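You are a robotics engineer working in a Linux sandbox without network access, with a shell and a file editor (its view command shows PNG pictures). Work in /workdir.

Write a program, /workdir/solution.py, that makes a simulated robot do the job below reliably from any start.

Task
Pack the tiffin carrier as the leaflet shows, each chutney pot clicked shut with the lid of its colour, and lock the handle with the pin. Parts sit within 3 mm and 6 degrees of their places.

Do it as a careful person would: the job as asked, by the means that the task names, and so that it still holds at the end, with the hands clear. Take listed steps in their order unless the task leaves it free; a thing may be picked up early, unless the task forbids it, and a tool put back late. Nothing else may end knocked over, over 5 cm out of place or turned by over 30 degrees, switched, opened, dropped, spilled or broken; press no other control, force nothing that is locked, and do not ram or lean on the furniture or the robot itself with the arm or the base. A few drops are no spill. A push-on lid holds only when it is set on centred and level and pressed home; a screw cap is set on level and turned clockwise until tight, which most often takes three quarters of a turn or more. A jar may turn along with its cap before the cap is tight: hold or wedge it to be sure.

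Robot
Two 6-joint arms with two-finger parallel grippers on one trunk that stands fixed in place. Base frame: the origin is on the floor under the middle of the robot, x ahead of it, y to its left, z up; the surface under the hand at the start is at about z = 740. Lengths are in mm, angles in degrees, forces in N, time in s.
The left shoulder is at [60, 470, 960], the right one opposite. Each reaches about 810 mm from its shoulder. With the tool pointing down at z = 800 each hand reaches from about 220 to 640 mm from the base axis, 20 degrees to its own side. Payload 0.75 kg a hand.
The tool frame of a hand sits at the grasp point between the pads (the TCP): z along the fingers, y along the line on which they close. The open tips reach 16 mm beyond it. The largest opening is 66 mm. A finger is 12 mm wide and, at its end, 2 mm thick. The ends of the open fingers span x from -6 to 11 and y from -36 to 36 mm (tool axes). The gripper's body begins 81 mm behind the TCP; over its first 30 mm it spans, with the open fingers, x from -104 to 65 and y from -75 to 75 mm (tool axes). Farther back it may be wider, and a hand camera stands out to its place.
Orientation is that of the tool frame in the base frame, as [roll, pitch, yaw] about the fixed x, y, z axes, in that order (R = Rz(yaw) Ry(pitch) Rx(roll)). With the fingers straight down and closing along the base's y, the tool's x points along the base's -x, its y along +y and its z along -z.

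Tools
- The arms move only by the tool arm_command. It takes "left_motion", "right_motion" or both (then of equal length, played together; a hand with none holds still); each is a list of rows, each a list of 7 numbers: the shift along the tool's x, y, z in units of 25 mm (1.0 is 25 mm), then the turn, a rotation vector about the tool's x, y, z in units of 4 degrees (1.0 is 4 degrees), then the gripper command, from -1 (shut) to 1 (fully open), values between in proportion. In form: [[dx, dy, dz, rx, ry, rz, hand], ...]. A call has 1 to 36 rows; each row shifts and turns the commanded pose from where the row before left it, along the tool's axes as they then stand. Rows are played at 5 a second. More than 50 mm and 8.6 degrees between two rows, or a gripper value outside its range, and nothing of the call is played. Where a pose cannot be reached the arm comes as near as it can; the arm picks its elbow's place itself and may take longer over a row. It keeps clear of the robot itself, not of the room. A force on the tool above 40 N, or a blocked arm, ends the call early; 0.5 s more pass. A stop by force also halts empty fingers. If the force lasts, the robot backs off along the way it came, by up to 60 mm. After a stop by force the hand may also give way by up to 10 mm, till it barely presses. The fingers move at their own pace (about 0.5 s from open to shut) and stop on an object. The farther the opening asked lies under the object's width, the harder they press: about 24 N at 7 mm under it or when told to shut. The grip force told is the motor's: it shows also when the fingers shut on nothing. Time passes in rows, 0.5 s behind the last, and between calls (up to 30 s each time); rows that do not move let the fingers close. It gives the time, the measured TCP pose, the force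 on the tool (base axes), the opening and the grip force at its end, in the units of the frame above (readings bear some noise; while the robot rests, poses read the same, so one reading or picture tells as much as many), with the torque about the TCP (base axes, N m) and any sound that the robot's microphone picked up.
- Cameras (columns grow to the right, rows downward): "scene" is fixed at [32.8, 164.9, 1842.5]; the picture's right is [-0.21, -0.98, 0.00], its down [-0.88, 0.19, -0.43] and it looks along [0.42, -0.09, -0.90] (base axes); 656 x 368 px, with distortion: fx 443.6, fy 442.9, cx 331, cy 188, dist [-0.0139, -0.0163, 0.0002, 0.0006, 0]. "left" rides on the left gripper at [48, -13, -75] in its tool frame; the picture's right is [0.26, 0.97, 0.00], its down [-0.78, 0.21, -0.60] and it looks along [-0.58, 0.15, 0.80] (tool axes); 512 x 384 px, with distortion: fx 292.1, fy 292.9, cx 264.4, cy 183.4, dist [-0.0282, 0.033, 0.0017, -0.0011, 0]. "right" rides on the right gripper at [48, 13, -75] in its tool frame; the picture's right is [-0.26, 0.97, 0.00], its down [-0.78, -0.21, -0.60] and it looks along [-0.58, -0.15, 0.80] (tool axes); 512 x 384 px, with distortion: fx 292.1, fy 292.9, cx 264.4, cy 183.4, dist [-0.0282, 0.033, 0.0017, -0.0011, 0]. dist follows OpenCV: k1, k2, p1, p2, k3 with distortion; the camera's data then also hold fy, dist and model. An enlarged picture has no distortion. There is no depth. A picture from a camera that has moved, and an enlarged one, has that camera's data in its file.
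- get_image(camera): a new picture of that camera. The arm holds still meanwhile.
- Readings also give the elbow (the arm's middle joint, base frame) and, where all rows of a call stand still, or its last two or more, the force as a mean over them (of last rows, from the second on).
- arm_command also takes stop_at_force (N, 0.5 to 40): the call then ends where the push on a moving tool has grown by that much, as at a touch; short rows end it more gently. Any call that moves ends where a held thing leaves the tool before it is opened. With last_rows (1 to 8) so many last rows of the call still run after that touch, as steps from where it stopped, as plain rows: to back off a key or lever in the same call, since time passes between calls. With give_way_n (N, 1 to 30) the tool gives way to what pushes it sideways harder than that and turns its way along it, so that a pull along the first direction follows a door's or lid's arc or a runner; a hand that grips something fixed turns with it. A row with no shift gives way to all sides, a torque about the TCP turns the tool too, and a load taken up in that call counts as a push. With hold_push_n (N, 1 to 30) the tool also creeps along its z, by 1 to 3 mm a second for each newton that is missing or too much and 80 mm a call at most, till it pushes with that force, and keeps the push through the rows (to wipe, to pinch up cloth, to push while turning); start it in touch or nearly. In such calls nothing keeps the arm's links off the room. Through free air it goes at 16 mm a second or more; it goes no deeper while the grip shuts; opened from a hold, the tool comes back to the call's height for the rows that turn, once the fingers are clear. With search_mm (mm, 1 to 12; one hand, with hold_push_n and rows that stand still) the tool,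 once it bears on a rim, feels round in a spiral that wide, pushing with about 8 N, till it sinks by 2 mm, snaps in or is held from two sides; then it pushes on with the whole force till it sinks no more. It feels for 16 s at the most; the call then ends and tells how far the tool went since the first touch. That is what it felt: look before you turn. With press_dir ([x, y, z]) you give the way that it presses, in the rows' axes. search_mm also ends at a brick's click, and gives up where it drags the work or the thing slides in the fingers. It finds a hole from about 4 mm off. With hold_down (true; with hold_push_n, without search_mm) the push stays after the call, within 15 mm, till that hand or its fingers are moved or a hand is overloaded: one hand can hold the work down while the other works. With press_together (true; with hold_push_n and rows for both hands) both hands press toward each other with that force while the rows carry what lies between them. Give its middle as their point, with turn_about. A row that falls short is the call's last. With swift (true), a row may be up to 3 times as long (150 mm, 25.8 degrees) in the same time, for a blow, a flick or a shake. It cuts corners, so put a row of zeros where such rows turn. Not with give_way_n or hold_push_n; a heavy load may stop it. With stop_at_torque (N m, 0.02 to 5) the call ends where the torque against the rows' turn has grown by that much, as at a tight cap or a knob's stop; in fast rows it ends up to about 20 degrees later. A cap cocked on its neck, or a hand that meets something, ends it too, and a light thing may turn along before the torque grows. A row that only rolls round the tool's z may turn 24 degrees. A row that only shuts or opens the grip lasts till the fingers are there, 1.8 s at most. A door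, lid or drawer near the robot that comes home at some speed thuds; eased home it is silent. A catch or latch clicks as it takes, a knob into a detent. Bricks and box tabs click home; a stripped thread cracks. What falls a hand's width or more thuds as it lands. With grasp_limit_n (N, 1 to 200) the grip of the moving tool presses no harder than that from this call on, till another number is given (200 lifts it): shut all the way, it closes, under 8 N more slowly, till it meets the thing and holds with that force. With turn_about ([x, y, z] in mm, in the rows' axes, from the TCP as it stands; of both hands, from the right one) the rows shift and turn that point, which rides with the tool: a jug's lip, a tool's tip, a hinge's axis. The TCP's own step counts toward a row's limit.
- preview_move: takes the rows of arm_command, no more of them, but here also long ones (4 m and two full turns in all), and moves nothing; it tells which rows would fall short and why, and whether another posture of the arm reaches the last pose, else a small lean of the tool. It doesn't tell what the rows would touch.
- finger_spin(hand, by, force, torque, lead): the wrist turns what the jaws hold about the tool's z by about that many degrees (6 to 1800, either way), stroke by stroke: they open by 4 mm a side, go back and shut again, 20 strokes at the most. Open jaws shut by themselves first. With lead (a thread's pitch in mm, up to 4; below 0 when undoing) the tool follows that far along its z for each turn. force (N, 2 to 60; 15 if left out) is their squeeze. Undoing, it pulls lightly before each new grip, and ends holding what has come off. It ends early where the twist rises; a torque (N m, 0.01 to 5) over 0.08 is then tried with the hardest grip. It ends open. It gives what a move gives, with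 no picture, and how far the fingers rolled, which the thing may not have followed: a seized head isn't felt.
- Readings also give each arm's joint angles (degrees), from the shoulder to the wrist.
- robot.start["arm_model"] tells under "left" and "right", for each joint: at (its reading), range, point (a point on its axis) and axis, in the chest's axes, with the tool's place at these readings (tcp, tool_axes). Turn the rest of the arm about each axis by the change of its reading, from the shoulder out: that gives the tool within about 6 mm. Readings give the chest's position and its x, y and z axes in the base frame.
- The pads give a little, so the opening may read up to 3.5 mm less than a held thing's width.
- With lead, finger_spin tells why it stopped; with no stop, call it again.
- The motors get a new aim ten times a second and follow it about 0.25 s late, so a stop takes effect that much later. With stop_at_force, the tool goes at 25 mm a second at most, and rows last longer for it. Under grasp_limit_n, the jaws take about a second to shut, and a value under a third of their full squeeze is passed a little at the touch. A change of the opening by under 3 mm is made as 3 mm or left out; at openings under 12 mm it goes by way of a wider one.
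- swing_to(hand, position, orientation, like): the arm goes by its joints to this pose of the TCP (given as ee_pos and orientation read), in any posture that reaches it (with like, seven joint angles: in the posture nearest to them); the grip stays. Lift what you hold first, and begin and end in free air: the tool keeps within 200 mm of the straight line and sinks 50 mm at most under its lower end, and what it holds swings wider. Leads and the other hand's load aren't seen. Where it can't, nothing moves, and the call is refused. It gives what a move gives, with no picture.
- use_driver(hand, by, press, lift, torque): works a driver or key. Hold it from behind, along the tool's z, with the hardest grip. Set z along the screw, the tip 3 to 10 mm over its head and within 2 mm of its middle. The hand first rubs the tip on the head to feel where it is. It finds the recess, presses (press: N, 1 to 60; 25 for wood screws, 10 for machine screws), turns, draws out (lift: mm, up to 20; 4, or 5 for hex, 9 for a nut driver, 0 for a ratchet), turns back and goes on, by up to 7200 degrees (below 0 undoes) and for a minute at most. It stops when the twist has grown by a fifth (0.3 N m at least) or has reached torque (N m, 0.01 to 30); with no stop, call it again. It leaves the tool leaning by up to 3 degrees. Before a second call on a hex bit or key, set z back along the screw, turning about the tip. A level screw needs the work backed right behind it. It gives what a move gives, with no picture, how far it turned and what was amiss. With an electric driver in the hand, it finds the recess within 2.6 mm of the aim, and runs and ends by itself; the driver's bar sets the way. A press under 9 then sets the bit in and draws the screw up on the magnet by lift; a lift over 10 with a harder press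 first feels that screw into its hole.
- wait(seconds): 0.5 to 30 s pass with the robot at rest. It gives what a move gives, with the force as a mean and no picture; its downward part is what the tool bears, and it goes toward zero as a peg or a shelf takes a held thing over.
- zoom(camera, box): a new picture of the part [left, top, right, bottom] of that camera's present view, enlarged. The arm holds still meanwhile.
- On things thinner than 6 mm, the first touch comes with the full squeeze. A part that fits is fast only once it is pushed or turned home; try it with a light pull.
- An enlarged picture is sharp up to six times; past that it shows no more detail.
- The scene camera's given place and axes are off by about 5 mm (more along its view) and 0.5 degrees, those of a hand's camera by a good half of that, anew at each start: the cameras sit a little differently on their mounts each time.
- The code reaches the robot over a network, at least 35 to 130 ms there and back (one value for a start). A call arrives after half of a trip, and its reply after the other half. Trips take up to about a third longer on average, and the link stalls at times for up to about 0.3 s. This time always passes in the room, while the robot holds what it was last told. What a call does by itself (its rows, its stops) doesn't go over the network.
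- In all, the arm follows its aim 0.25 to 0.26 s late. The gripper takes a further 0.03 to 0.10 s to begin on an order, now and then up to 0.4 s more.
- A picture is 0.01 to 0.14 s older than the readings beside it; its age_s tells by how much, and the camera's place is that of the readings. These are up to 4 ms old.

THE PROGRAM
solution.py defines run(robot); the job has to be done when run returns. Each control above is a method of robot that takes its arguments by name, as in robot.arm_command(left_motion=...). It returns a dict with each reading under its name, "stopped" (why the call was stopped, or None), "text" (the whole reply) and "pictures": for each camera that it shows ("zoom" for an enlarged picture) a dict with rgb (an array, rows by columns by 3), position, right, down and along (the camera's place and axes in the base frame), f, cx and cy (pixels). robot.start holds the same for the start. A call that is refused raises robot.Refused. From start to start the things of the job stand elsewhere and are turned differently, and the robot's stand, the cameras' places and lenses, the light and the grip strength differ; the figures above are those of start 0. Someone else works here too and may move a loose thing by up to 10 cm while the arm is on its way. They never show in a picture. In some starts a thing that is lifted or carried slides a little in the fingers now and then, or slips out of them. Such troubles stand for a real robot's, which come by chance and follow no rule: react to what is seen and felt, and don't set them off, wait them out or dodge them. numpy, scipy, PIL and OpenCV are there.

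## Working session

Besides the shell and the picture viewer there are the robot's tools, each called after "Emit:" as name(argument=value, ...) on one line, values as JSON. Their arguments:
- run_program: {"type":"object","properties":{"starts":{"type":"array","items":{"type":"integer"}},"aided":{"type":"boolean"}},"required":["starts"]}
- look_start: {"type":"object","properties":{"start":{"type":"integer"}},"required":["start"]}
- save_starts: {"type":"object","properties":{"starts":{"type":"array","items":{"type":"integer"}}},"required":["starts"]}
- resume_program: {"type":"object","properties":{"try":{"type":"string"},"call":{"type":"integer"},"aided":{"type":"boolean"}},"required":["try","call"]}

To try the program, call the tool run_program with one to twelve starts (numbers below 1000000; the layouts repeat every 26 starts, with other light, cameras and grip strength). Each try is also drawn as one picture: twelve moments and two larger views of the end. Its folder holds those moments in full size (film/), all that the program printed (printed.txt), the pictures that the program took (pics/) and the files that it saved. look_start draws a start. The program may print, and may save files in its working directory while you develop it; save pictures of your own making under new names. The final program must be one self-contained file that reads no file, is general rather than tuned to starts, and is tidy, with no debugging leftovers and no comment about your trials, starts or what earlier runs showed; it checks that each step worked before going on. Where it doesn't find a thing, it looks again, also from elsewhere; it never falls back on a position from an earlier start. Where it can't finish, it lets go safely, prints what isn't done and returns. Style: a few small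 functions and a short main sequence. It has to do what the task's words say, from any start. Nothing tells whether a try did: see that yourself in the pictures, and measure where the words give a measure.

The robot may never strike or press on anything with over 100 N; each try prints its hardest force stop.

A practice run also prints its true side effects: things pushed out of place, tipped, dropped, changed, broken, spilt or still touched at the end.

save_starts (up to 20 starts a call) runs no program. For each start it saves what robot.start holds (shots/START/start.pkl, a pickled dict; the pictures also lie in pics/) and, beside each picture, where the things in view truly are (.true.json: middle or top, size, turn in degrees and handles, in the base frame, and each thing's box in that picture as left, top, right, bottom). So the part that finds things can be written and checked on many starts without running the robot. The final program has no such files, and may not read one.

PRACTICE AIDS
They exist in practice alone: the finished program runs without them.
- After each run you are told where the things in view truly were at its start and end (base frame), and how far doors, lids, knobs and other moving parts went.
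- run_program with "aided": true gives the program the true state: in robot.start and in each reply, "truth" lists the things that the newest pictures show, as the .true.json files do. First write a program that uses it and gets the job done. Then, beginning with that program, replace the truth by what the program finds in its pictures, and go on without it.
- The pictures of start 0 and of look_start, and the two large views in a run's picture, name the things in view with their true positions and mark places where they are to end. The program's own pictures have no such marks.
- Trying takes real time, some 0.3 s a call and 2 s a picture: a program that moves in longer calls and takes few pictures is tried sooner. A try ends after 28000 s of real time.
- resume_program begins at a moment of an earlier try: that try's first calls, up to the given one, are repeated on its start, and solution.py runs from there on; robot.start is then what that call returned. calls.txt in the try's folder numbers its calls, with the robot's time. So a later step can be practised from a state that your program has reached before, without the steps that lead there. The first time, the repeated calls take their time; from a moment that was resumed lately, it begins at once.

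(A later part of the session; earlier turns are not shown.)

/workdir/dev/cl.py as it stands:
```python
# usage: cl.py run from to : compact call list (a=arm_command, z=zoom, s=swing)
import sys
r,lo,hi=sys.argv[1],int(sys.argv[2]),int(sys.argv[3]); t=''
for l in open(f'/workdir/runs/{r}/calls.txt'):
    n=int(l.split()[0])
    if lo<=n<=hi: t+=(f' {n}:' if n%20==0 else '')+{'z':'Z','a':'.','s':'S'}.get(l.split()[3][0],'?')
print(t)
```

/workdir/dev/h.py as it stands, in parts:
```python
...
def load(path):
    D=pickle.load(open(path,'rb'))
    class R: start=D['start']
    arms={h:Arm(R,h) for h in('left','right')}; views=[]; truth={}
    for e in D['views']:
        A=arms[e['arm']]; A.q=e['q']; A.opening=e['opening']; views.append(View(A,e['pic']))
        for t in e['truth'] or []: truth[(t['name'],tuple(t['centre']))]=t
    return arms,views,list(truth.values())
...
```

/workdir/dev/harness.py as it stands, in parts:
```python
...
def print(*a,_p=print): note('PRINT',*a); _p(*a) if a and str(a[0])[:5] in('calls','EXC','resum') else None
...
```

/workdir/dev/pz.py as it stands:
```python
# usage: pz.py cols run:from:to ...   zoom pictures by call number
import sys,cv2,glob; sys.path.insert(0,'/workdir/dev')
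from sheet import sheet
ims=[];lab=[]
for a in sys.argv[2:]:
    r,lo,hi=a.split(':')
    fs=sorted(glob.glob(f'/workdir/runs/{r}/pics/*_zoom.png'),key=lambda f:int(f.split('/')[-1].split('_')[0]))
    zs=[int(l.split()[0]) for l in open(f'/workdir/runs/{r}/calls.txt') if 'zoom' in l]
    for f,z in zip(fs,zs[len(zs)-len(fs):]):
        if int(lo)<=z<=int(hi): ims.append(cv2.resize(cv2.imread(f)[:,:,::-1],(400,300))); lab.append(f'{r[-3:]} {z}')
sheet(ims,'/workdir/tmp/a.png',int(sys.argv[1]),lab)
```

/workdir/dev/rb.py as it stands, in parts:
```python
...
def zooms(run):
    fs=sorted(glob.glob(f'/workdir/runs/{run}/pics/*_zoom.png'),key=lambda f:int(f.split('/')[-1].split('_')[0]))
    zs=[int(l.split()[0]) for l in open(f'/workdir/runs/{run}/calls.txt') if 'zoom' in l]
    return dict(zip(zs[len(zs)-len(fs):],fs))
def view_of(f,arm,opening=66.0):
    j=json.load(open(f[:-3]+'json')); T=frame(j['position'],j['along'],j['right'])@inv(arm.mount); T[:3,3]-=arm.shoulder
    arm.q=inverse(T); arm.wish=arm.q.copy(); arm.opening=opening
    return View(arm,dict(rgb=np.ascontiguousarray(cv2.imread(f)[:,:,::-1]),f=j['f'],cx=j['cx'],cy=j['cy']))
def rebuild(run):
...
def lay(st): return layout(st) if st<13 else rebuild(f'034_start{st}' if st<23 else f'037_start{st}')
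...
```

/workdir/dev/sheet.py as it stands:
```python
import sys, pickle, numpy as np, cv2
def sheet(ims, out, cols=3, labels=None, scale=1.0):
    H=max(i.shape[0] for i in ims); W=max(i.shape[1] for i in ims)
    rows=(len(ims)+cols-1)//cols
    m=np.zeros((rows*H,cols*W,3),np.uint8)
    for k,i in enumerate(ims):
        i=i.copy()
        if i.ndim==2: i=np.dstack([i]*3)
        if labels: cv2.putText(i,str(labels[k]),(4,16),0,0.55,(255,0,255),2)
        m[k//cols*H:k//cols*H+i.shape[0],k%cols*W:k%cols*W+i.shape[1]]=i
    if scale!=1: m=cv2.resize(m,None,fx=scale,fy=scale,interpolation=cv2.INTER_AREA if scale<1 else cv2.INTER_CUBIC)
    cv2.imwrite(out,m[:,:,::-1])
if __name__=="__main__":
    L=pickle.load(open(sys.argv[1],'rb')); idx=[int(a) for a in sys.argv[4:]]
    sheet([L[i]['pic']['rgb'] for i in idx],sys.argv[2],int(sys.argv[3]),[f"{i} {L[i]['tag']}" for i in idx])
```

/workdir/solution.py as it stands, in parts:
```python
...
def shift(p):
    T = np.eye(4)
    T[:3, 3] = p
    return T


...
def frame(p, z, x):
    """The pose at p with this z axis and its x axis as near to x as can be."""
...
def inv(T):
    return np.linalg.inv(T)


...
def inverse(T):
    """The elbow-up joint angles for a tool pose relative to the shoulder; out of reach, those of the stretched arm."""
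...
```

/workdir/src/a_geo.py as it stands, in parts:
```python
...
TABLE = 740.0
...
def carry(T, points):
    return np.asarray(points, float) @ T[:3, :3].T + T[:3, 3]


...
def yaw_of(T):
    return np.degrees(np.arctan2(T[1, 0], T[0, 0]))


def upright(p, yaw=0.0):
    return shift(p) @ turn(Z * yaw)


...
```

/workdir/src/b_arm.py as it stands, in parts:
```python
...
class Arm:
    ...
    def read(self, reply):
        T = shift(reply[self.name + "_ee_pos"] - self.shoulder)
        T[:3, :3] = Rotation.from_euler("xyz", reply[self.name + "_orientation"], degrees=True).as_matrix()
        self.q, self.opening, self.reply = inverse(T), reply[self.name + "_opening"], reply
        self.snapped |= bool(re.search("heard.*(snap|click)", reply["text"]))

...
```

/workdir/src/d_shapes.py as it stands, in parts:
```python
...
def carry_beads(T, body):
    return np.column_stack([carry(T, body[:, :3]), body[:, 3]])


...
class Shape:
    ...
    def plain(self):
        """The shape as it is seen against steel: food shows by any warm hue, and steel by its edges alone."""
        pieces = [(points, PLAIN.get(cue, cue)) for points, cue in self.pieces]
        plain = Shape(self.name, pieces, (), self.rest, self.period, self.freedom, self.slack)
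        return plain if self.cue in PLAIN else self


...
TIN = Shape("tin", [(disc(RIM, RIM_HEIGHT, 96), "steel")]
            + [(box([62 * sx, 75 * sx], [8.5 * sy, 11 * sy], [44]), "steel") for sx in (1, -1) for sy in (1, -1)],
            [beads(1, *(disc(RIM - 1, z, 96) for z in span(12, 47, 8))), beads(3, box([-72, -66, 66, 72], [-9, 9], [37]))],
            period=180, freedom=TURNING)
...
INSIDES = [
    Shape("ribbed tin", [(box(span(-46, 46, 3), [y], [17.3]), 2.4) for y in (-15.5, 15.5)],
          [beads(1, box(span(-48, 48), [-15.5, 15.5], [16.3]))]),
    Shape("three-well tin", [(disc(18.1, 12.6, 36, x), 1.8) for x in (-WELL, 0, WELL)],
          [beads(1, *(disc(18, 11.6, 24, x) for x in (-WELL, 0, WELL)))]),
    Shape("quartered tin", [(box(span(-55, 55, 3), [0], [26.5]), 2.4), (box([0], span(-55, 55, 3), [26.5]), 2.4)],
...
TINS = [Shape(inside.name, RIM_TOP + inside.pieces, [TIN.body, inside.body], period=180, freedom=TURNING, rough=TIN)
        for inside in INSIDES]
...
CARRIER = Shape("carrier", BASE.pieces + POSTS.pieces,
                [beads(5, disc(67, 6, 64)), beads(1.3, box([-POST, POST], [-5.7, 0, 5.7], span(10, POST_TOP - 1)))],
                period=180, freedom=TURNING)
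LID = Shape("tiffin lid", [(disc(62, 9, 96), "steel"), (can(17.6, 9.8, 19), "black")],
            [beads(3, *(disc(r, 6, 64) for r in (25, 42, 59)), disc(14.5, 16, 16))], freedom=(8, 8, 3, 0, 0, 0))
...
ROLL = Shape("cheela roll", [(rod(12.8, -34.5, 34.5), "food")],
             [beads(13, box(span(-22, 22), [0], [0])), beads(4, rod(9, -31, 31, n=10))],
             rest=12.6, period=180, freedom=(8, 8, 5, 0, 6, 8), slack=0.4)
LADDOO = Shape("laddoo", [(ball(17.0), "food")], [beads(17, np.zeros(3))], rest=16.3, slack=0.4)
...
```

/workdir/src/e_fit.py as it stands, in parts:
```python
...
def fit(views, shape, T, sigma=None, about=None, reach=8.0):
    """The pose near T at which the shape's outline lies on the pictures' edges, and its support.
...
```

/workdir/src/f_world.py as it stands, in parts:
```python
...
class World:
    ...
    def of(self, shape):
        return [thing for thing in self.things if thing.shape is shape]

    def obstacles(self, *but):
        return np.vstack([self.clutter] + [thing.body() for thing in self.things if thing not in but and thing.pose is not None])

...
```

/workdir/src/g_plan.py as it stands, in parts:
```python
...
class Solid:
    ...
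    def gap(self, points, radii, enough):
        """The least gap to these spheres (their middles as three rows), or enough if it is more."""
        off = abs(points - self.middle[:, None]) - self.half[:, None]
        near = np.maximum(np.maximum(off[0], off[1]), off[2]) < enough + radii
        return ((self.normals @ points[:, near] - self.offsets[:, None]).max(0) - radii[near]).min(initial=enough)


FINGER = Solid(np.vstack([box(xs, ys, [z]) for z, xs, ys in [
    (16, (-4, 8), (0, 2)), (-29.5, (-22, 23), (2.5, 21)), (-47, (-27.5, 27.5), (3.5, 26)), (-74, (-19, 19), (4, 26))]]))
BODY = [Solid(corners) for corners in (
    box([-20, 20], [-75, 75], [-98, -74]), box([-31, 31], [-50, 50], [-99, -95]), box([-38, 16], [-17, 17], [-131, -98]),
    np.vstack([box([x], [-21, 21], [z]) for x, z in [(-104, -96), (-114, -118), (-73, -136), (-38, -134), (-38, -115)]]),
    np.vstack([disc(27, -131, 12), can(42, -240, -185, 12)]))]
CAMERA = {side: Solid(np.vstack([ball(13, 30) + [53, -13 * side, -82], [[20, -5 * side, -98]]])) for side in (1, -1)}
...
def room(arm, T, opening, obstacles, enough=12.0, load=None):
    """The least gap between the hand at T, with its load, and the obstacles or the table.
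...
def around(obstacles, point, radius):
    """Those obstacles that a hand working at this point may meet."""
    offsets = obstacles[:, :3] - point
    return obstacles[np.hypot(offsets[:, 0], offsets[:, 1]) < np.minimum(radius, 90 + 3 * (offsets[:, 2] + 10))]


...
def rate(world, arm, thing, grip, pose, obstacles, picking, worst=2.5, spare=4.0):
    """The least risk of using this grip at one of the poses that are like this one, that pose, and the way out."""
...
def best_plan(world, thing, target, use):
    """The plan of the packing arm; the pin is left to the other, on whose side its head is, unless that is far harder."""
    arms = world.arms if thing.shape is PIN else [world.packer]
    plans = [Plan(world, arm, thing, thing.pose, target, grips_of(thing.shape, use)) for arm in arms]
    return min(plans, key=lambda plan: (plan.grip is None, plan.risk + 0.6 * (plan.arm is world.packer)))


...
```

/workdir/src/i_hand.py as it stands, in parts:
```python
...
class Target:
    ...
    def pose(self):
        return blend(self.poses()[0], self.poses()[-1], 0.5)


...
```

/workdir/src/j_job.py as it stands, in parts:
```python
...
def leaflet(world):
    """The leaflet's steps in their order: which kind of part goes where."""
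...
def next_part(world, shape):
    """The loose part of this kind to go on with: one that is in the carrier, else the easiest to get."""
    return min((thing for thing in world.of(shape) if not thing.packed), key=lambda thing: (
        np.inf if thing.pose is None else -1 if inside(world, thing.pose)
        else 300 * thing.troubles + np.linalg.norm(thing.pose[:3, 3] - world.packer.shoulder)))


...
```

```bash
cd /workdir; python3 dev/cl.py 039_start94 1 1030; python3 - <<'E'
L=[l.split() for l in open('/workdir/runs/039_start94/calls.txt')]
t=[float(l[1]) for l in L]
for i,l in enumerate(L):
    if l[3]=='swing_to' and i>2 and L[i-1][3]=='arm_command' and t[i-1]-t[i-2]<2.5: print([ (x[0],x[1],x[3][0]) for x in L[i-3:i+3]])
E
```

```text
SS..Z.Z.Z.Z.Z.Z.Z.Z 20:.Z.Z.Z.Z.Z.Z.Z.Z..Z. 40:Z.Z.Z.Z.Z.Z.Z.Z.Z.Z. 60:Z.Z.Z.Z.Z..S.Z..Z... 80:.Z.S.Z.Z............ 100:..Z..Z.S.Z..Z.....Z. 120:..S.Z.....Z.S.Z...Z. 140:...Z..S.Z..Z.......Z 160:.S.Z......Z.....Z..S 180:.Z..Z.......Z.S.Z..Z 200:....Z..S.Z..Z....... 220:...Z.S.Z..Z.....Z.S. 240:Z.Z..........Z..Z.S. 260:Z....Z....Z..S.Z.Z.. 280:.........Z...S.Z..Z. 300:...Z..S.Z.....Z..S.Z 320:...Z....Z..S.Z.Z.... 340:........Z.S.Z..Z.... 360:Z.S.Z..Z........Z.S. 380:Z..Z....Z..S.Z.Z.... 400:...Z..S............. 420:.....Z.S.Z..Z....Z.. 440:S.Z.Z..........Z...S 460:..............Z...S. 480:Z...Z.....Z..S.Z.... 500:.Z..S.Z....Z....Z..S 520:.Z.Z........Z..S.... 540:................Z.S. 560:Z..Z......Z.S.Z.Z... 580:...........Z..Z.S.Z. 600:.Z............Z..Z.S 620:.Z..Z.....Z..S.Z.Z.. 640:.....Z.S.Z.....Z.... 660:..Z..S.Z.Z.......... 680:Z.S.Z..Z.......Z..S. 700:Z.Z...S....S.Z...... 720:.Z..Z..Z...Z..Z..Z.. 740:S.Z..Z.....Z..S.Z... 760:..Z..S.Z...Z....Z..S 780:.Z.Z..........Z..S.Z 800:...Z....Z.S.Z.....Z. 820:.S.Z...Z....Z..S.Z.Z 840:.......Z.S.Z...Z....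 860:Z.S.Z.Z............Z 880:..Z.S.Z..Z.....Z.S.Z 900:.Z.........Z...Z.S.Z 920:...Z.......Z.ZZ.ZZ.S 940:....Z.............Z. 960:..............Z..ZZ. 980:S...Z............... 1000:.................... 1020:...Z.
[('290', '894.4', 'a'), ('291', '902.3', 'a'), ('292', '903.5', 'a'), ('293', '904.3', 's'), ('294', '909.3', 'a'), ('295', '909.3', 'z')]
[('388', '1200.8', 'z'), ('389', '1208.7', 'a'), ('390', '1211.0', 'a'), ('391', '1211.8', 's'), ('392', '1216.8', 'a'), ('393', '1216.9', 'z')]
[('403', '1245.6', 'z'), ('404', '1251.2', 'a'), ('405', '1253.4', 'a'), ('406', '1254.2', 's'), ('407', '1259.2', 'a'), ('408', '1266.2', 'a')]
[('437', '1361.8', 'z'), ('438', '1369.8', 'a'), ('439', '1372.0', 'a'), ('440', '1372.8', 's'), ('441', '1377.7', 'a'), ('442', '1377.8', 'z')]
[('456', '1428.9', 'a'), ('457', '1436.9', 'a'), ('458', '1439.3', 'a'), ('459', '1440.0', 's'), ('460', '1445.0', 'a'), ('461', '1452.0', 'a')]
[('475', '1504.6', 'a'), ('476', '1512.4', 'a'), ('477', '1513.6', 'a'), ('478', '1514.4', 's'), ('479', '1519.4', 'a'), ('480', '1519.4', 'z')]
[('516', '1631.3', 'z'), ('517', '1639.2', 'a'), ('518', '1641.5', 'a'), ('519', '1642.3', 's'), ('520', '1647.3', 'a'), ('521', '1647.3', 'z')]
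[('703', '2272.0', 'a'), ('704', '2277.0', 'a'), ('705', '2277.7', 'a'), ('706', '2278.5', 's'), ('707', '2280.4', 'a'), ('708', '2283.4', 'a')]
[('751', '2400.4', 'z'), ('752', '2408.3', 'a'), ('753', '2409.7', 'a'), ('754', '2410.4', 's'), ('755', '2415.4', 'a'), ('756', '2415.5', 'z')]
[('776', '2480.1', 'z'), ('777', '2488.0', 'a'), ('778', '2489.8', 'a'), ('779', '2490.6', 's'), ('780', '2495.6', 'a'), ('781', '2495.6', 'z')]
[('832', '2670.3', 'z'), ('833', '2678.2', 'a'), ('834', '2679.4', 'a'), ('835', '2680.2', 's'), ('836', '2685.1', 'a'), ('837', '2685.2', 'z')]
```

```bash
cd /workdir; sed -n 680,735p runs/039_start94/calls.txt | awk '{printf "%s:%s%s ", $1,$2,substr($4,1,1)}'; python3 dev/pz.py 4 039_start94:672:732
```

```text
680:2188.0z 681:2198.3a 682:2199.1s 683:2204.1a 684:2204.1z 685:2209.9a 686:2214.9a 687:2215.0z 688:2220.8a 689:2225.7a 690:2230.7a 691:2235.7a 692:2237.3a 693:2239.3a 694:2240.8a 695:2240.9z 696:2248.9a 697:2253.6a 698:2254.4s 699:2259.4a 700:2259.5z 701:2266.3a 702:2266.4z 703:2272.0a 704:2277.0a 705:2277.7a 706:2278.5s 707:2280.4a 708:2283.4a 709:2291.3a 710:2296.1a 711:2296.9s 712:2301.9a 713:2301.9z 714:2308.6a 715:2309.5a 716:2311.7a 717:2313.3a 718:2320.1a 719:2324.8a 720:2325.8a 721:2325.9z 722:2329.0a 723:2330.0a 724:2330.1z 725:2332.4a 726:2333.4a 727:2333.4z 728:2339.0a 729:2343.5a 730:2344.7a 731:2344.8z 732:2347.7a 733:2348.7a 734:2348.7z 735:2351.2a 
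```

View /workdir/tmp/a.png

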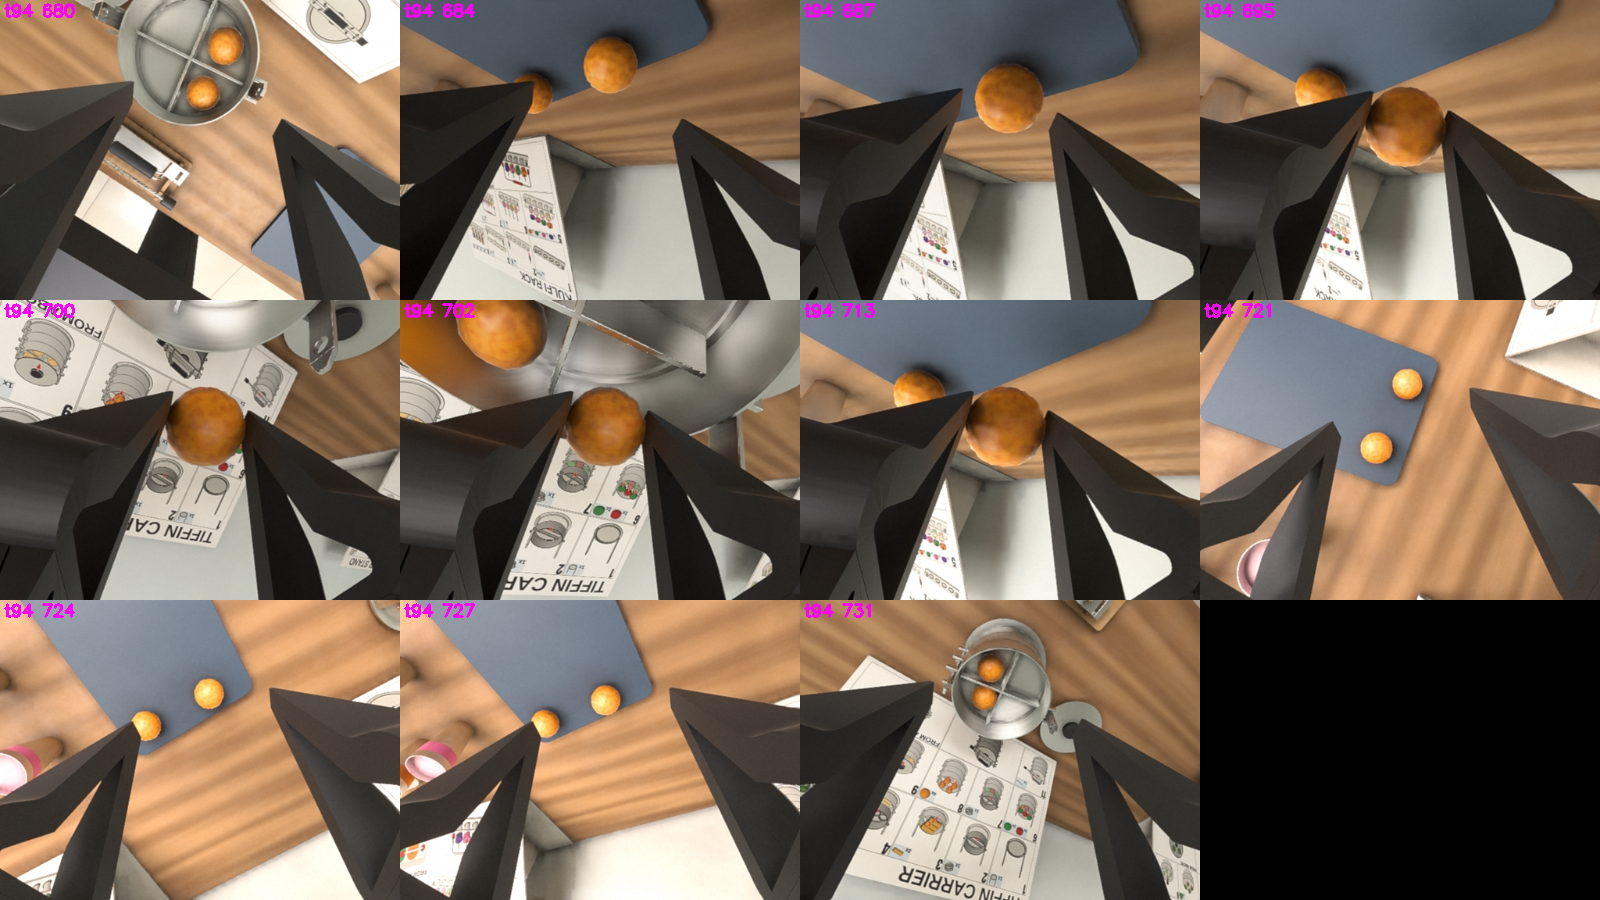

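```bash
cd /workdir; cat > tmp/t1.py <<'E'
import sys,glob,json,numpy as np
sys.path.insert(0,'/workdir')
import solution as S
np.set_printoptions(precision=1,suppress=True)
r='039_start94'
fs=sorted(glob.glob(f'runs/{r}/pics/*_zoom.json'),key=lambda f:int(f.split('/')[-1].split('_')[0]))
zs=[int(l.split()[0]) for l in open(f'runs/{r}/calls.txt') if 'zoom' in l]
mount=S.frame([48,-13,-75],[-0.58,0.155,0.80],[0.259,0.966,0])
for f,z in zip(fs,zs[len(zs)-len(fs):]):
    if z in (635,637,666,668,687,700,702,781,783):
        j=json.load(open(f))
        C=S.frame(j['position'],j['along'],j['right'])
        T=C@np.linalg.inv(mount)
        q=S.inverse(S.shift(-np.array([60,470,960.]))@T)
        print(z,T[:3,3],'z',np.round(T[:3,2],2).tolist(),'x',np.round(T[:3,0],2).tolist(),q)
E
python3 tmp/t1.py; cat src/f_world.py | head -120
```

```text
635 [516.4 196.4 967. ] z [0.21, -0.2, -0.96] x [-0.75, 0.6, -0.29] [-29.5  24.7  74.8  -4.1  64.1  10.5]
637 [516.9 196.6 899.3] z [0.22, -0.2, -0.96] x [-0.75, 0.6, -0.29] [-29.5  28.2  82.5  -4.6  52.7  11.5]
687 [485.4 -71.5 795.2] z [0.37, -0.46, -0.8] x [-0.52, 0.61, -0.6] [-52.   59.5  51.1   0.9  32.8  -3. ]
700 [498.8 240.4 956.5] z [0.51, 0.15, -0.85] x [-0.78, -0.32, -0.53] [-37.6  16.7  93.7  32.2  53.7 -74.8]
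702 [497.5 241.2 888.8] z [0.51, 0.15, -0.85] x [-0.78, -0.33, -0.53] [-37.6  22.1  99.6  37.5  44.5 -83.3]
781 [507.5 236.2 962.5] z [0.11, 0.12, -0.99] x [0.48, 0.87, 0.16] [-31.1  29.6  66.5   9.1  82.3  86.8]
783 [507.8 236.1 895. ] z [0.11, 0.12, -0.99] x [0.48, 0.86, 0.16] [-31.1  32.5  74.8   9.5  71.1  85. ]

# ---------------------------------------------------------------- the table and what is on it

SURVEY = [(-50, 25, 50, -10, 110, -100), (-10, 15, 95, -60, 90, -60), (-65, 10, 80, 10, 90, -50), (-65, 5, 90, 15, 85, -15),
          (-65, 10, 90, 50, 80, 50), (-65, 5, 105, 65, 45, 100), (-65, -5, 100, 35, 45, 115), (-55, 35, 55, 40, 95, 140),
          (-55, 35, 45, 50, 90, 135), (15, 25, 65, 15, 105, 130), (25, 0, 100, -5, 65, 100), (45, -20, 115, -15, 105, 65),
          (45, -10, 125, -55, 85, -20), (25, -10, 120, -60, 65, -30), (40, -5, 115, -60, 75, -80), (25, 25, 70, -55, 70, -110)]
PARK = (20, -35, 120, 0, 90, 0)
AREA = (220, -480), (800, 720)
LEAFLET_SLOPE = 1.75
PLATFORM = beads(10, box(span(130, 208, 13), span(-640, 640, 13), [826]))
KIT = [CARRIER, *TINS, LID, HANDLE, PIN, *[LADDOO] * 4, *[ROLL] * 3, *[POTS["green"]] * 2, POTS["red"], *[CAPS["green"]] * 2, CAPS["red"]]


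class Thing:
    """A part of the kit. Its pose is None while it is not found."""

    def __init__(self, shape):
        self.shape, self.name, self.pose, self.home = shape, shape.name, None, None
        self.packed, self.upturned, self.troubles, self.corrections = shape is CARRIER, False, 0, 0

    def body(self):
        return carry_beads(self.pose, self.shape.body)


class World:
    """Both arms, the parts of the kit, and everything else as spheres to keep clear of."""

    def __init__(self, robot):
        self.arms = self.packer, self.helper = Arm(robot, "left"), Arm(robot, "right")
        self.things = [Thing(shape) for shape in KIT]
        self.carrier, self.handle, self.clutter, self.ground = self.things[0], self.things[5], PLATFORM, np.zeros((0, 3))
        self.swerves, self.lookalikes = itertools.cycle([0, 0, 5, 5, -5, -5]), {}

    def other(self, arm):
        return self.helper if arm is self.packer else self.packer

    def of(self, shape):
        return [thing for thing in self.things if thing.shape is shape]

    def obstacles(self, *but):
        return np.vstack([self.clutter] + [thing.body() for thing in self.things if thing not in but and thing.pose is not None])

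    def taken(self):
        return [carry(thing.pose, thing.shape.middle) for thing in self.things if thing.pose is not None]

    def stack(self):
        """The carrier and all that lies in it."""
        held = [arm.load for arm in self.arms]
        return [thing for thing in self.things if thing not in held and inside(self, thing.pose)]

    def top(self):
        """The uppermost of the carrier, the tins in it and their lid."""
        return [thing for thing in self.stack() if thing in self.things[:5]][-1]

    def outside(self):
        """The shape by which the stack is known from above."""
        return COVERED if self.handle.packed else self.top().shape

    def move_stack(self, thing, pose):
        """Moves the carrier and all that lies in it, so that this one of them is at this pose."""
        change = pose @ inv(thing.pose)
        for other in self.stack():
            other.pose = change @ other.pose


def inside(world, pose, radius=70):
    return pose is not None and np.linalg.norm((pose - world.carrier.pose)[:2, 3]) < radius


def convincing(shape, share):
    return share > (0.55 if shape.cue in ("green", "red", "food", "warm") else 0.4)


def candidates(views, shape, count, taken, area=AREA, z=None):
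    """Up to count convincing poses of the shape that are not where another thing is."""
    poses = []
    for T, share in find(views, shape, *area, 2 * count + 4, z):
        middle, knobs = carry(T, shape.middle), [piece for piece in shape.pieces if piece[1] == "black"]
        if knobs and support(views_of(views, shape, T), Shape("knob", knobs, slack=0.4), T) < 0.25:
            continue
        if convincing(shape, share) and all(np.linalg.norm((middle - other)[:2]) > 22 for other in taken):
            poses.append(T)
            taken = taken + [middle]
    return poses[:count]


def turn_to_posts(views, T):
    """The pose of a carrier whose base is at T, turned so that its uprights match the pictures."""
    views = views_of(views, POSTS, T, 6)
    T = max((upright(T[:3, 3], yaw) for yaw in np.arange(0, 180, 1.0)), key=lambda T: support(views, POSTS, T))
    return fit(views, CARRIER, T, reach=2.0)[0]


def identify(world, views):
    """Gives every thing without a pose one from these views, if it can be found."""
    if world.carrier.pose is None:
        for T in candidates(views, BASE, 1, world.taken()):
            world.carrier.pose = turn_to_posts(views, T)
    tins = [(thing, inside) for thing, inside in zip(world.things[1:], INSIDES) if thing.pose is None]
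    poses = candidates(views, ANY_TIN, len(tins), world.taken()) if tins else []
    fits = [[fit(views_of(views, TIN, T), thing.shape, T, reach=4.0)[0] for T in poses] for thing, _ in tins]
    match = [support(views_of(views, TIN, T), inside, T) for (_, inside), row in zip(tins, fits) for T in row]
    for i, j in zip(*linear_sum_assignment(-np.reshape(match, (len(tins), len(poses))))):
        tins[i][0].pose = fits[i][j]
    for shape in dict.fromkeys(KIT[4:]):
        missing = [thing for thing in world.of(shape) if thing.pose is None]
        taken = world.taken() + world.lookalikes.get(shape.cue, [])
        for thing, T in zip(missing, candidates(views, shape, len(missing), taken) if missing else []):
            thing.pose = T


def find_fallen(views, shape):
    """The pose of the handle or the pin, which may have dropped off its stand or toppled, or None."""
    options = []
    for lie in FALLEN[shape]:
        lying = shape.mapped(lie, period=360, freedom=(8, 8, 6, 8, 5, 8))
        options += [T @ lie for T in candidates(views, lying, 3, [])]
    merits = [min(support(views_of(views, shape, T), Shape("piece", [piece], slack=0.3), T) for piece in shape.pieces) for T in options]
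    return options[np.argmax(merits)] if max(merits, default=0) > 0.5 else None
```

```bash
cd /workdir; cat dev/rb.py; cat src/d_shapes.py | sed -n 1,147p
```

```text
# rebuilds the survey of a run from its saved pictures; cached in runs/X/rb.pkl
exec(open('/workdir/dev/h.py').read())
def zooms(run):
    fs=sorted(glob.glob(f'/workdir/runs/{run}/pics/*_zoom.png'),key=lambda f:int(f.split('/')[-1].split('_')[0]))
    zs=[int(l.split()[0]) for l in open(f'/workdir/runs/{run}/calls.txt') if 'zoom' in l]
    return dict(zip(zs[len(zs)-len(fs):],fs))
def view_of(f,arm,opening=66.0):
    j=json.load(open(f[:-3]+'json')); T=frame(j['position'],j['along'],j['right'])@inv(arm.mount); T[:3,3]-=arm.shoulder
    arm.q=inverse(T); arm.wish=arm.q.copy(); arm.opening=opening
    return View(arm,dict(rgb=np.ascontiguousarray(cv2.imread(f)[:,:,::-1]),f=j['f'],cx=j['cx'],cy=j['cy']))
def rebuild(run):
    class R: start=pickle.load(open('/workdir/shots/0/start.pkl','rb'))
    w=World(R); p=f'/workdir/runs/{run}/rb.pkl'
    if not os.path.exists(p):
        V=[view_of(f,w.arms[k//16]) for k,f in enumerate(list(zooms(run).values())[:32])]
        for a in w.arms: balance_colours(a,[v for v in V if v.arm is a])
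        pairs=match_features(V); calibrate(w.arms,V,lambda _:epipolar_misses(V,pairs),[24,16,12,8,6,4,3,2,1.5,1,.7,.5,.5])
        identify(w,V); refine(w,V,pairs); identify(w,V); map_clutter(w,V)
        pickle.dump(state(w)|dict(tints=[a.tint for a in w.arms]),open(p,'wb'))
    s=pickle.load(open(p,'rb')); restore(w,s)
    for a,t in zip(w.arms,s['tints']): a.tint=t
    return w
def closed(w,C=None):
    if C is not None: w.carrier.pose=C
    for th,z in zip(w.things[1:6],(6,48,90,132,151)): th.pose=w.carrier.pose@shift(Z*z); th.packed=True
    for th in w.things[7:]: th.pose=None
    return w
def lay(st): return layout(st) if st<13 else rebuild(f'034_start{st}' if st<23 else f'037_start{st}')
if __name__=='__main__':
    for r in sys.argv[1:]:
        w=rebuild(r); print(r,w.carrier.pose[:2,3],yaw_of(w.carrier.pose),[t.name for t in w.things if t.pose is None])

# ---------------------------------------------------------------- the parts' shapes

def disc(radius, z, n=72, x=0.0):
    a = np.arange(n) * 2 * np.pi / n
    return np.column_stack([x + radius * np.cos(a), radius * np.sin(a), np.full(n, float(z))])


def can(radius, z0, z1, n=48):
    return np.vstack([disc(radius, z0, n), disc(radius, z1, n)])


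def rod(radius, x0, x1, z=0.0, n=32):
    return can(radius, x0, x1, n)[:, [2, 0, 1]] + Z * z


def box(xs, ys, zs):
    return np.array(list(itertools.product(xs, ys, zs)), float)


def ball(radius, n=400):
    z, a = np.linspace(-1, 1, n), np.arange(n) * np.pi * (3 - 5 ** 0.5)
    return radius * np.column_stack([np.sqrt(1 - z * z) * np.cos(a), np.sqrt(1 - z * z) * np.sin(a), z])


def span(low, high, step=4.0):
    return np.linspace(low, high, int((high - low) / step) + 2)


def beads(radius, *points):
    """Spheres as rows of x, y, z and radius; bodies to keep clear of are made of them."""
    points = np.vstack(points)
    return np.column_stack([points, np.full(len(points), float(radius))])


def carry_beads(T, body):
    return np.column_stack([carry(T, body[:, :3]), body[:, 3]])


def likeness(colours, cue):
    """From 0 to 1: how much these colours look like a part with this cue, and not like the table."""
    logs = np.log(colours + 4)
    a, b = logs[..., 0] - logs[..., 1], logs[..., 1] - logs[..., 2]
    ramp = lambda v, low, high: np.clip((v - low) / (high - low), 0, 1)
    if cue == "green":
        return ramp(-a, 0.05, 0.3) * ramp(b, -0.02, 0.1)
    if cue == "red":
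        return ramp(1.3 * a - b, 0.15, 0.55)
    if cue == "food":
        return ramp(b - 1.3 * a, 0.08, 0.3) * ramp(a, -0.15, -0.05)
    if cue == "warm":
        return ramp(a + b, 0.35, 0.85)
    if cue == "black":
        return ramp(-logs[..., 0], -5.0, -4.3) * ramp(-a - b, -0.6, -0.3)
    if cue == "vivid":
        return ramp(abs(1.3 * a - b), 0.18, 0.32)
    if cue == "paper":
        return ramp(logs[..., 1], 4.6, 4.9) * ramp(-a - b, -0.6, -0.3)
    return ramp(-a - b, -0.6, -0.15)


PLAIN = {"steel": "any", "food": "warm"}


class Shape:
    """A rigid part as convex pieces, each with the colour cue of its outline ("any": just an edge).

    The first piece's cue and its middle height serve to find the part. body is what a hand must keep clear
    of, rest the height of its origin above the table, period the turn after which it looks the same (0: it
    is round), freedom the sigma of its pose as it lies about, and slack how far its outline may stray.
    """

    def __init__(self, name, pieces, body=(), rest=0.0, period=0, freedom=(8, 8, 5, 0, 0, 0), slack=0.15, rough=None):
        self.name, self.pieces, self.rest, self.period, self.rough = name, pieces, rest, period, rough or self
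        self.body, self.freedom, self.slack = np.vstack([np.zeros((0, 4)), *body]), np.array(freedom, float), slack
        self.corners = np.vstack([points for points, _ in pieces])
        self.middle = (self.corners.min(0) + self.corners.max(0)) / 2
        self.hull = np.vstack([self.corners, self.corners[self.corners[:, 2] < 100] * [1, 1, 0]])
        self.size = float(np.linalg.norm(self.corners - self.middle, axis=1).max())
        self.small, self.cue = self.size < 45, pieces[0][1]

    def mapped(self, M, **traits):
        """The shape as it is after this turn or squash."""
        return Shape(self.name, [(carry(M, points), cue) for points, cue in self.pieces], slack=self.slack, **traits)

    def plain(self):
        """The shape as it is seen against steel: food shows by any warm hue, and steel by its edges alone."""
        pieces = [(points, PLAIN.get(cue, cue)) for points, cue in self.pieces]
        plain = Shape(self.name, pieces, (), self.rest, self.period, self.freedom, self.slack)
        return plain if self.cue in PLAIN else self


RIM, RIM_HEIGHT, TIN_FLOOR, SEAT, PITCH = 61.5, 48.4, 4.0, 6.0, 42.0
LANE, WELL, QUARTER, CAP_HEIGHT, HANDLE_HEIGHT = 31.5, 38.1, 25.0, 20.0, 151.0
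POST, POST_TOP, HOLE_HEIGHT, PIN_HEAD = 67.5, 174.3, 159.5, -91 * X
TURNING = (8, 8, 3, 0, 0, 6)

TIN = Shape("tin", [(disc(RIM, RIM_HEIGHT, 96), "steel")]
            + [(box([62 * sx, 75 * sx], [8.5 * sy, 11 * sy], [44]), "steel") for sx in (1, -1) for sy in (1, -1)],
            [beads(1, *(disc(RIM - 1, z, 96) for z in span(12, 47, 8))), beads(3, box([-72, -66, 66, 72], [-9, 9], [37]))],
            period=180, freedom=TURNING)
RIM_TOP = [(disc(60.85, RIM_HEIGHT, 128), 1.7)] + [
    (box(span(64 * sx, 73 * sx, 2 * sx), [9.75 * sy], [41.1]), 2.4) for sx in (1, -1) for sy in (1, -1)]
ANY_TIN = Shape("tin", RIM_TOP, period=180, freedom=TURNING, rough=TIN)
INSIDES = [
    Shape("ribbed tin", [(box(span(-46, 46, 3), [y], [17.3]), 2.4) for y in (-15.5, 15.5)],
          [beads(1, box(span(-48, 48), [-15.5, 15.5], [16.3]))]),
    Shape("three-well tin", [(disc(18.1, 12.6, 36, x), 1.8) for x in (-WELL, 0, WELL)],
          [beads(1, *(disc(18, 11.6, 24, x) for x in (-WELL, 0, WELL)))]),
    Shape("quartered tin", [(box(span(-55, 55, 3), [0], [26.5]), 2.4), (box([0], span(-55, 55, 3), [26.5]), 2.4)],
          [beads(1, box(span(-58, 58), [0], [18, 25.5]), box([0], span(-58, 58), [18, 25.5]))])]
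TINS = [Shape(inside.name, RIM_TOP + inside.pieces, [TIN.body, inside.body], period=180, freedom=TURNING, rough=TIN)
        for inside in INSIDES]

BASE = Shape("base", [(disc(72, 6, 96), "steel")])
BASE_ASLANT = Shape("base", [(disc(72, 8.8, 96), "steel")])
POSTS = Shape("uprights", [(np.vstack([box([s * (POST - 1.25), s * (POST + 1.25)], [-7, 7], [130, 166.3]),
                                       box([s * (POST - 1), s * (POST + 1)], [-2.4, 2.4], [POST_TOP])]), "any") for s in (1, -1)])
HOLES = Shape("holes", POSTS.pieces + [(rod(4.3, s * POST - 1.25, s * POST - 1.2, HOLE_HEIGHT), "any") for s in (1, -1)])
CARRIER = Shape("carrier", BASE.pieces + POSTS.pieces,
                [beads(5, disc(67, 6, 64)), beads(1.3, box([-POST, POST], [-5.7, 0, 5.7], span(10, POST_TOP - 1)))],
                period=180, freedom=TURNING)
LID = Shape("tiffin lid", [(disc(62, 9, 96), "steel"), (can(17.6, 9.8, 19), "black")],
            [beads(3, *(disc(r, 6, 64) for r in (25, 42, 59)), disc(14.5, 16, 16))], freedom=(8, 8, 3, 0, 0, 0))
COVERED, KNOB = Shape("covered lid", LID.pieces[:1], freedom=LID.freedom), Shape("knob", LID.pieces[1:])
HANDLE = Shape("handle", [(box([-78, 78], [-14, 14], [0, 2.5]), "steel"),
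                          (np.vstack([rod(9, -33.5, 33.5, 44), rod(7.5, -35, 35, 44)]), "black")],
               [beads(2, box(span(-76, 76), [-12, 0, 12], [1])), beads(3, box([-46, 46], [-8, 8], span(4, 44))),
                beads(9, box(span(-36, 36), [0], [44]))], period=180, freedom=TURNING)
PIN = Shape("pin", [(rod(3, -78, 77), "steel"), (np.vstack([rod(9, -100.5, -81.5), rod(7.5, -102, -80)]), "black")],
            [beads(3, box(span(-78, 77), [0], [0])), beads(9, box(span(-95, -87), [0], [0]))],
            rest=9, period=360, freedom=TURNING)
LOCKING = Shape("pin", PIN.plain().pieces[::-1], period=360, freedom=TURNING)
TIP = Shape("tip", [(np.vstack([rod(3, 62, 77), rod(1.6, 79, 80)]), "steel")], slack=0.05)
ON_STAND = {HANDLE: 20.0, PIN: 24.2}
FALLEN = {HANDLE: [shift(Z * z) for z in (0, 10, 20)] + [shift(Z * z) @ turn(X * 90) for z in (13, 23, 33)],
          PIN: [shift(Z * z) for z in (6, 15, 24)]}
STAND = beads(2, box(span(-90, 90, 6), span(-22, 22, 6), [6]), box([-66, -60, -54, 54, 60, 66], span(-22, 22), [20]))

ROLL = Shape("cheela roll", [(rod(12.8, -34.5, 34.5), "food")],
             [beads(13, box(span(-22, 22), [0], [0])), beads(4, rod(9, -31, 31, n=10))],
             rest=12.6, period=180, freedom=(8, 8, 5, 0, 6, 8), slack=0.4)
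LADDOO = Shape("laddoo", [(ball(17.0), "food")], [beads(17, np.zeros(3))], rest=16.3, slack=0.4)
POTS = {colour: Shape(colour + " pot", [(can(radius, 0.5, 26.7), colour)], [beads(3, can(13, 3, 24, 20), can(13, 10, 17, 20))])
        for colour, radius in (("green", 15.6), ("red", 16.0))}
CAPS = {colour: Shape(colour + " lid", [(can(18.4, 0, 9.5), colour)], [beads(5, disc(13.4, 5, 16), disc(4, 5, 4))])
        for colour in ("green", "red")}
```

```bash
cd /workdir; cat > tmp/t2.py <<'E'
__name__='x'
exec(open('/workdir/dev/rb.py').read())
np.set_printoptions(precision=1,suppress=True)
r='039_start94'
w=rebuild(r); Zs=zooms(r); arm=w.packer
print(w.carrier.pose[:3,3],yaw_of(w.carrier.pose), arm.calibration)
v=view_of(Zs[680],arm)
best=max((fit([v],TINS[2],upright([x,y,TABLE+90],yaw_of(w.carrier.pose)),[6,6,1,0,0,4],reach=8.0) for x in range(480,510,8) for y in range(208,240,8)),key=lambda p:p[1])
print(best[0][:3,3],yaw_of(best[0]),best[1])
Tin=best[0]
for k in (700,702):
    v=view_of(Zs[k],arm,32.)
    T2,s=fit([v],TINS[2],Tin,[4,4,3,0,0,2],reach=8.0); print(k,T2[:3,3],yaw_of(T2),s)
    tool=arm.tool(v.q)
    L,s=fit([v],LADDOO.plain(),upright(carry(tool,[2,0,13]),0),[4,4,4,0,0,0],reach=8.0); print('laddoo in tool',carry(inv(tool),L[:3,3]),s,'in tin',carry(inv(T2),L[:3,3]))
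    print('tool in tin\n',np.round(inv(T2)@tool,2).tolist())
rel=carry(inv(T2),L[:3,3])
C=T2@shift(-Z*90)
for drop in (8,5,3,1,-2):
    Tf=shift(T2[:3,:3]@(np.r_[np.sign(rel[:2])*25,20.3+drop]-rel))@tool
    out=[]
    for name,ob in (('rim',carry_beads(T2,TIN.body)),('div',carry_beads(T2,INSIDES[2].body)),('post',carry_beads(C,CARRIER.body))):
        P,rad=Tf[:3,:3].T@(ob[:,:3]-Tf[:3,3]).T,ob[:,3]
        f=np.array([P[0],abs(P[1])-31/2,P[2]])
        out.append((name,round(FINGER.gap(f,rad,30),1),[round(s.gap(P,rad,60)) for s in BODY+[CAMERA[1]]]))
    print(drop,out)
E
time python3 tmp/t2.py
```

```text
[500.7 235.  740.1] 95.61538434230674 [ 0.1 -0.6 -0.1  0.6  2.   0.2 -0.   0.   0.   1.7 -0.6  0.8  0.1  0.3  2.  -1.6 -2.3  0. ]
[485.3 219.  830.2] 101.44226488201633 0.9086021505376344
700 [485.2 219.6 830.4] 101.38927798582601 0.41818181818181815
laddoo in tool [-2.   0.   9.3] 1.0 in tin [ 24.8 -25.1 117.6]
tool in tin
 [[-0.16, 0.98, 0.08, 23.72], [0.83, 0.17, -0.52, -18.5], [-0.53, -0.02, -0.85, 124.36], [0.0, 0.0, 0.0, 1.0]]
702 [484.8 219.6 829.9] 101.15962939686976 0.4166666666666667
laddoo in tool [-2.2  0.1  9.4] 1.0 in tin [ 25.8 -25.2  50.8]
tool in tin
 [[-0.16, 0.98, 0.08, 24.6], [0.83, 0.18, -0.53, -18.39], [-0.53, -0.02, -0.85, 57.67], [0.0, 0.0, 0.0, 1.0]]
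8 [('rim', np.float64(1.3), [34, 46, 60, 60, 60, 17]), ('div', np.float64(-0.5), [54, 60, 60, 60, 60, 39]), ('post', np.float64(2.3), [15, 44, 51, 60, 60, 60])]
5 [('rim', np.float64(-0.5), [31, 43, 57, 60, 60, 14]), ('div', np.float64(-1.4), [52, 60, 60, 60, 60, 36]), ('post', np.float64(1.6), [13, 41, 49, 60, 60, 60])]
3 [('rim', np.float64(-1.5), [30, 41, 55, 60, 60, 12]), ('div', np.float64(-2.9), [50, 60, 60, 60, 60, 34]), ('post', np.float64(1.5), [12, 40, 47, 60, 60, 60])]
1 [('rim', np.float64(-2.0), [28, 39, 53, 60, 60, 10]), ('div', np.float64(-4.1), [48, 60, 60, 60, 60, 32]), ('post', np.float64(1.4), [11, 38, 45, 60, 60, 60])]
-2 [('rim', np.float64(-3.0), [25, 37, 50, 60, 60, 7]), ('div', np.float64(-5.0), [45, 57, 60, 60, 60, 29]), ('post', np.float64(1.4), [10, 35, 44, 60, 60, 60])]
real	0m32.781s
user	0m35.161s
sys	0m1.090s
```

```bash
cd /workdir; cat dev/t124.py | head -40; sed -n 1,200p dev/mock.py | cut -c1-220 | head -120
```

```text
exec(open('/workdir/dev/rb.py').read().split('\nif __name__')[0])
def desc(p):
    if not p.grip: return 'none'
    G=p.grip.pose; return f'{p.arm.name} risk {p.risk:.2f} l{np.degrees(np.arcsin(-G[2,0])):.0f} t{np.degrees(np.arcsin(G[2,1])):.0f} -> {p.target[:3,3].round()} q {p.arm.joints(p.source@p.grip.pose).round()}'
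def stage(w,C,n):
    w.carrier.pose=C
    for k,(sh,tg) in zip(range(n),leaflet(w)):
        th=next(t for t in w.of(sh) if not t.packed); th.pose=tg.pose(); th.packed=True
    return next(itertools.islice(leaflet(w),n,None)) if False else None
if __name__=='__main__':
    w=rebuild('037_start23'); stage(w,w.carrier.pose,1); th=max(w.of(ROLL),key=lambda t:t.pose[0,3]); print(th.pose[:3,3],yaw_of(th.pose)); t=time.time()
    print(desc(plan_for(w,th,w.things[1].pose@shift([0,0,16.6]))),time.time()-t)
    w=rebuild('037_start48'); C=upright([533.5,211,740],85); stage(w,C,10); th=w.of(CAPS['red'])[0]; print(th.pose[:3,3]); goal=w.of(POTS['red'])[0].pose@shift(Z*20)
    print(desc(plan_for(w,th,goal)))
    Zs=zooms('037_start48'); V=[view_of(Zs[k],w.packer) for k in (591,594,597)]; T=candidates(V,th.shape,1,[])[0]; print(T[:3,3]); P0=th.pose; th.pose=T
    print(desc(plan_for(w,th,goal)))
    for P in (P0,T):
      for a in w.arms:
        print(a.name,[(round(np.degrees(np.arcsin(-g.pose[2,0]))),round(rate(w,a,th,g,P,around(w.obstacles(th),P[:3,3],250),True,50)[0],1)) for g in grips_of(th.shape,'shift')])
    cv2.imwrite('/workdir/tmp/a.png',topmap(w,0.9)[:,:,::-1])
# smoke test: ideal arms, blind fits; argv: layout, chance of trouble
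exec(open('/workdir/dev/rb.py').read().split('\nif __name__')[0])
st,chance=int(sys.argv[1]),float(sys.argv[2]); rng=np.random.default_rng(int(sys.argv[3]) if len(sys.argv)>3 else 0)
class Fake:
    class Refused(Exception): pass
    def __init__(s):
        s.start=pickle.load(open('/workdir/shots/0/start.pkl','rb')); s.r={k:v for k,v in s.start.items() if k!='pictures'}; s.T={}; s.n=0; s.rows=0
    def put(s,h,T):
        a=W.arms[h=='right']; s.T[h]=T; q=inverse(T)
        assert np.isfinite(q).all()
        M=forward(q+sag(q)); s.r[h+'_ee_pos']=M[:3,3]+a.shoulder; s.r[h+'_orientation']=Rotation.from_matrix(M[:3,:3]).as_euler('xyz',degrees=True); s.r['stopped']=None; s.n+=1
        s.r['text']='heard: snap' if sys._getframe(3).f_code.co_name=='press' else ''
        return dict(s.r)
    def swing_to(s,hand,position,like,orientation):
        T=shift(position-W.arms[hand=='right'].shoulder); T[:3,:3]=Rotation.from_euler('xyz',orientation,degrees=True).as_matrix(); return s.put(hand,T)
    def arm_command(s,left_motion=None,right_motion=None,**o):
        h='left' if left_motion else 'right'; T=s.T[h]; rows=left_motion or right_motion; assert len(rows)<=36; s.rows+=len(rows)+2.5
        for r in np.array(rows):
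            if np.linalg.norm(r[:3])*25>50 or np.linalg.norm(r[3:6])*4>8.6: print('REFUSED',r); raise s.Refused('row')
            T=T@shift(r[:3]*25)@turn(r[3:6]*4)
        s.r[h+'_opening']=max((r[6]+1)*33,30); out=s.put(h,T)
        if W.arms[h=='right'].load and rng.random()<chance/3: out['stopped']='slip'
        return out
    def zoom(s,camera,box): s.n+=1; return dict(pictures=dict(zoom=dict(rgb=np.zeros((384,512,3),np.uint8),f=292.,cx=256,cy=192)))
R=Fake(); W0=lay(st); _World=World
def World(r):
    global W; W=_World(r); return W
def survey(w):
    restore(w,state(W0))
    for a in w.arms: a.resync(); a.travel(a.mirrored(PARK))
_fit=fit
def fit(views,shape,T,*a,**k):
    _fit(views[:1],shape,T,*a,**k) if rng.random()<0.1 else 0
    return T,(0.0 if rng.random()<chance else 1.0)
LAST={}; _fa=find_again
def find_again(w,th): LAST[th]=th.pose if th.pose is not None else LAST[th]; _fa(w,th)
def identify(w,views):
    for t,p in LAST.items():
        if t.pose is None: t.pose=upright([*p[:2,3],TABLE+t.shape.rest],yaw_of(p)) if not inside(w,p) else t.home
def find_fallen(views,shape): t=W.of(shape)[0]; return t.home if t.home is not None else LAST[t]
likeness=lambda c,cue,_l=likeness: _l(c,cue) if c.ndim>2 or len(c)!=104 else (np.arange(104)>50)*1.0
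caught=lambda arm: True
_travel=Arm.travel
def travel(self,*stops,**k):
    f=sys._getframe(1)
    if f.f_code.co_name=='route' and f.f_locals['best'][0]<=-3: print('TIGHT ROUTE',round(f.f_locals['best'][0],1),self.name,self.load and self.load.name,[round(g) for _,g in f.f_locals['ends']],sys._getframe(2).f_code.c
    _travel(self,*stops,**k)
Arm.travel=travel
t=time.time(); run(R); print(R.n,'calls',R.rows/5,'s',time.time()-t)
```

```bash
cd /workdir; cat > tmp/t3.py <<'E'
__name__='x'
exec(open('/workdir/dev/t124.py').read().split("\nif __name__=='__main__':\n    w=")[0])
for st in map(int,sys.argv[1:]):
    w=lay(st); arm=w.packer; out=[]
    for sh,tg in leaflet(w):
        th=next_part(w,sh) if sh.small else w.of(sh)[0]
        if sh in (ROLL,LADDOO) and th.pose is not None:
            p=best_plan(w,th,tg.pose(),'pack')
            if p.grip:
                near=around(w.obstacles(th),tg.pose()[:3,3],250)
                _,P,_=rate(w,arm,th,p.grip,tg.pose(),near,False,4.0,-2.0)
                rm=lambda d,off=0*Z: room(arm,shift(Z*(p.grip.drop+d))@P@p.grip.pose@shift(off),p.grip.width+4,near)
                out.append(f'{sh.name[:1]} d{p.grip.drop:.0f} l{np.degrees(np.arcsin(-p.grip.pose[2,0])):.0f} r{rm(0):.1f}/{rm(0,np.array([4,0,3.6])):.1f}')
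            else: out.append(sh.name[:1]+' -')
        th.pose=tg.pose(); th.packed=True
        if sh is LID: break
    print(st,' | '.join(out),flush=True)
E
(timeout 400 python3 tmp/t3.py 16 0 2 4 6 8 > tmp/o1.txt 2>&1 &); timeout 400 python3 tmp/t3.py 22 23 25 13 15 18; sleep 10; cat tmp/o1.txt
```

```text
22 c d14 l-16 r3.3/0.5 | c - | c - | l d8 l-10 r6.3/2.0 | l - | l - | l -
23 c - | c - | c - | l d8 l-30 r3.6/2.9 | l - | l - | l -
25 c d14 l-16 r3.3/0.5 | c - | c - | l d8 l15 r5.9/-0.1 | l d8 l-10 r6.3/2.0 | l - | l -
13 c - | c - | c - | l - | l - | l - | l -
15 c - | c - | c - | l d8 l35 r4.1/-2.4 | l - | l - | l -
18 c d17 l16 r-1.7/-4.9 | c - | c - | l - | l - | l - | l -
16 c d14 l0 r3.2/1.9 | c d14 l-16 r3.3/0.5 | c d12 l0 r6.3/4.2 | l d8 l-10 r6.3/2.0 | l d8 l-30 r4.5/5.3 | l d8 l35 r4.1/-2.4 | l -
0 c - | c - | c - | l d8 l-25 r5.0/5.9 | l - | l - | l -
2 c - | c - | c - | l - | l - | l - | l -
4 c - | c - | c - | l - | l - | l - | l -
6 c - | c - | c - | l d8 l20 r5.4/-0.7 | l - | l - | l -
8 c - | c - | c - | l d8 l-10 r6.3/2.0 | l d8 l-20 r5.4/5.4 | l d8 l-25 r5.1/0.7 | l -
```

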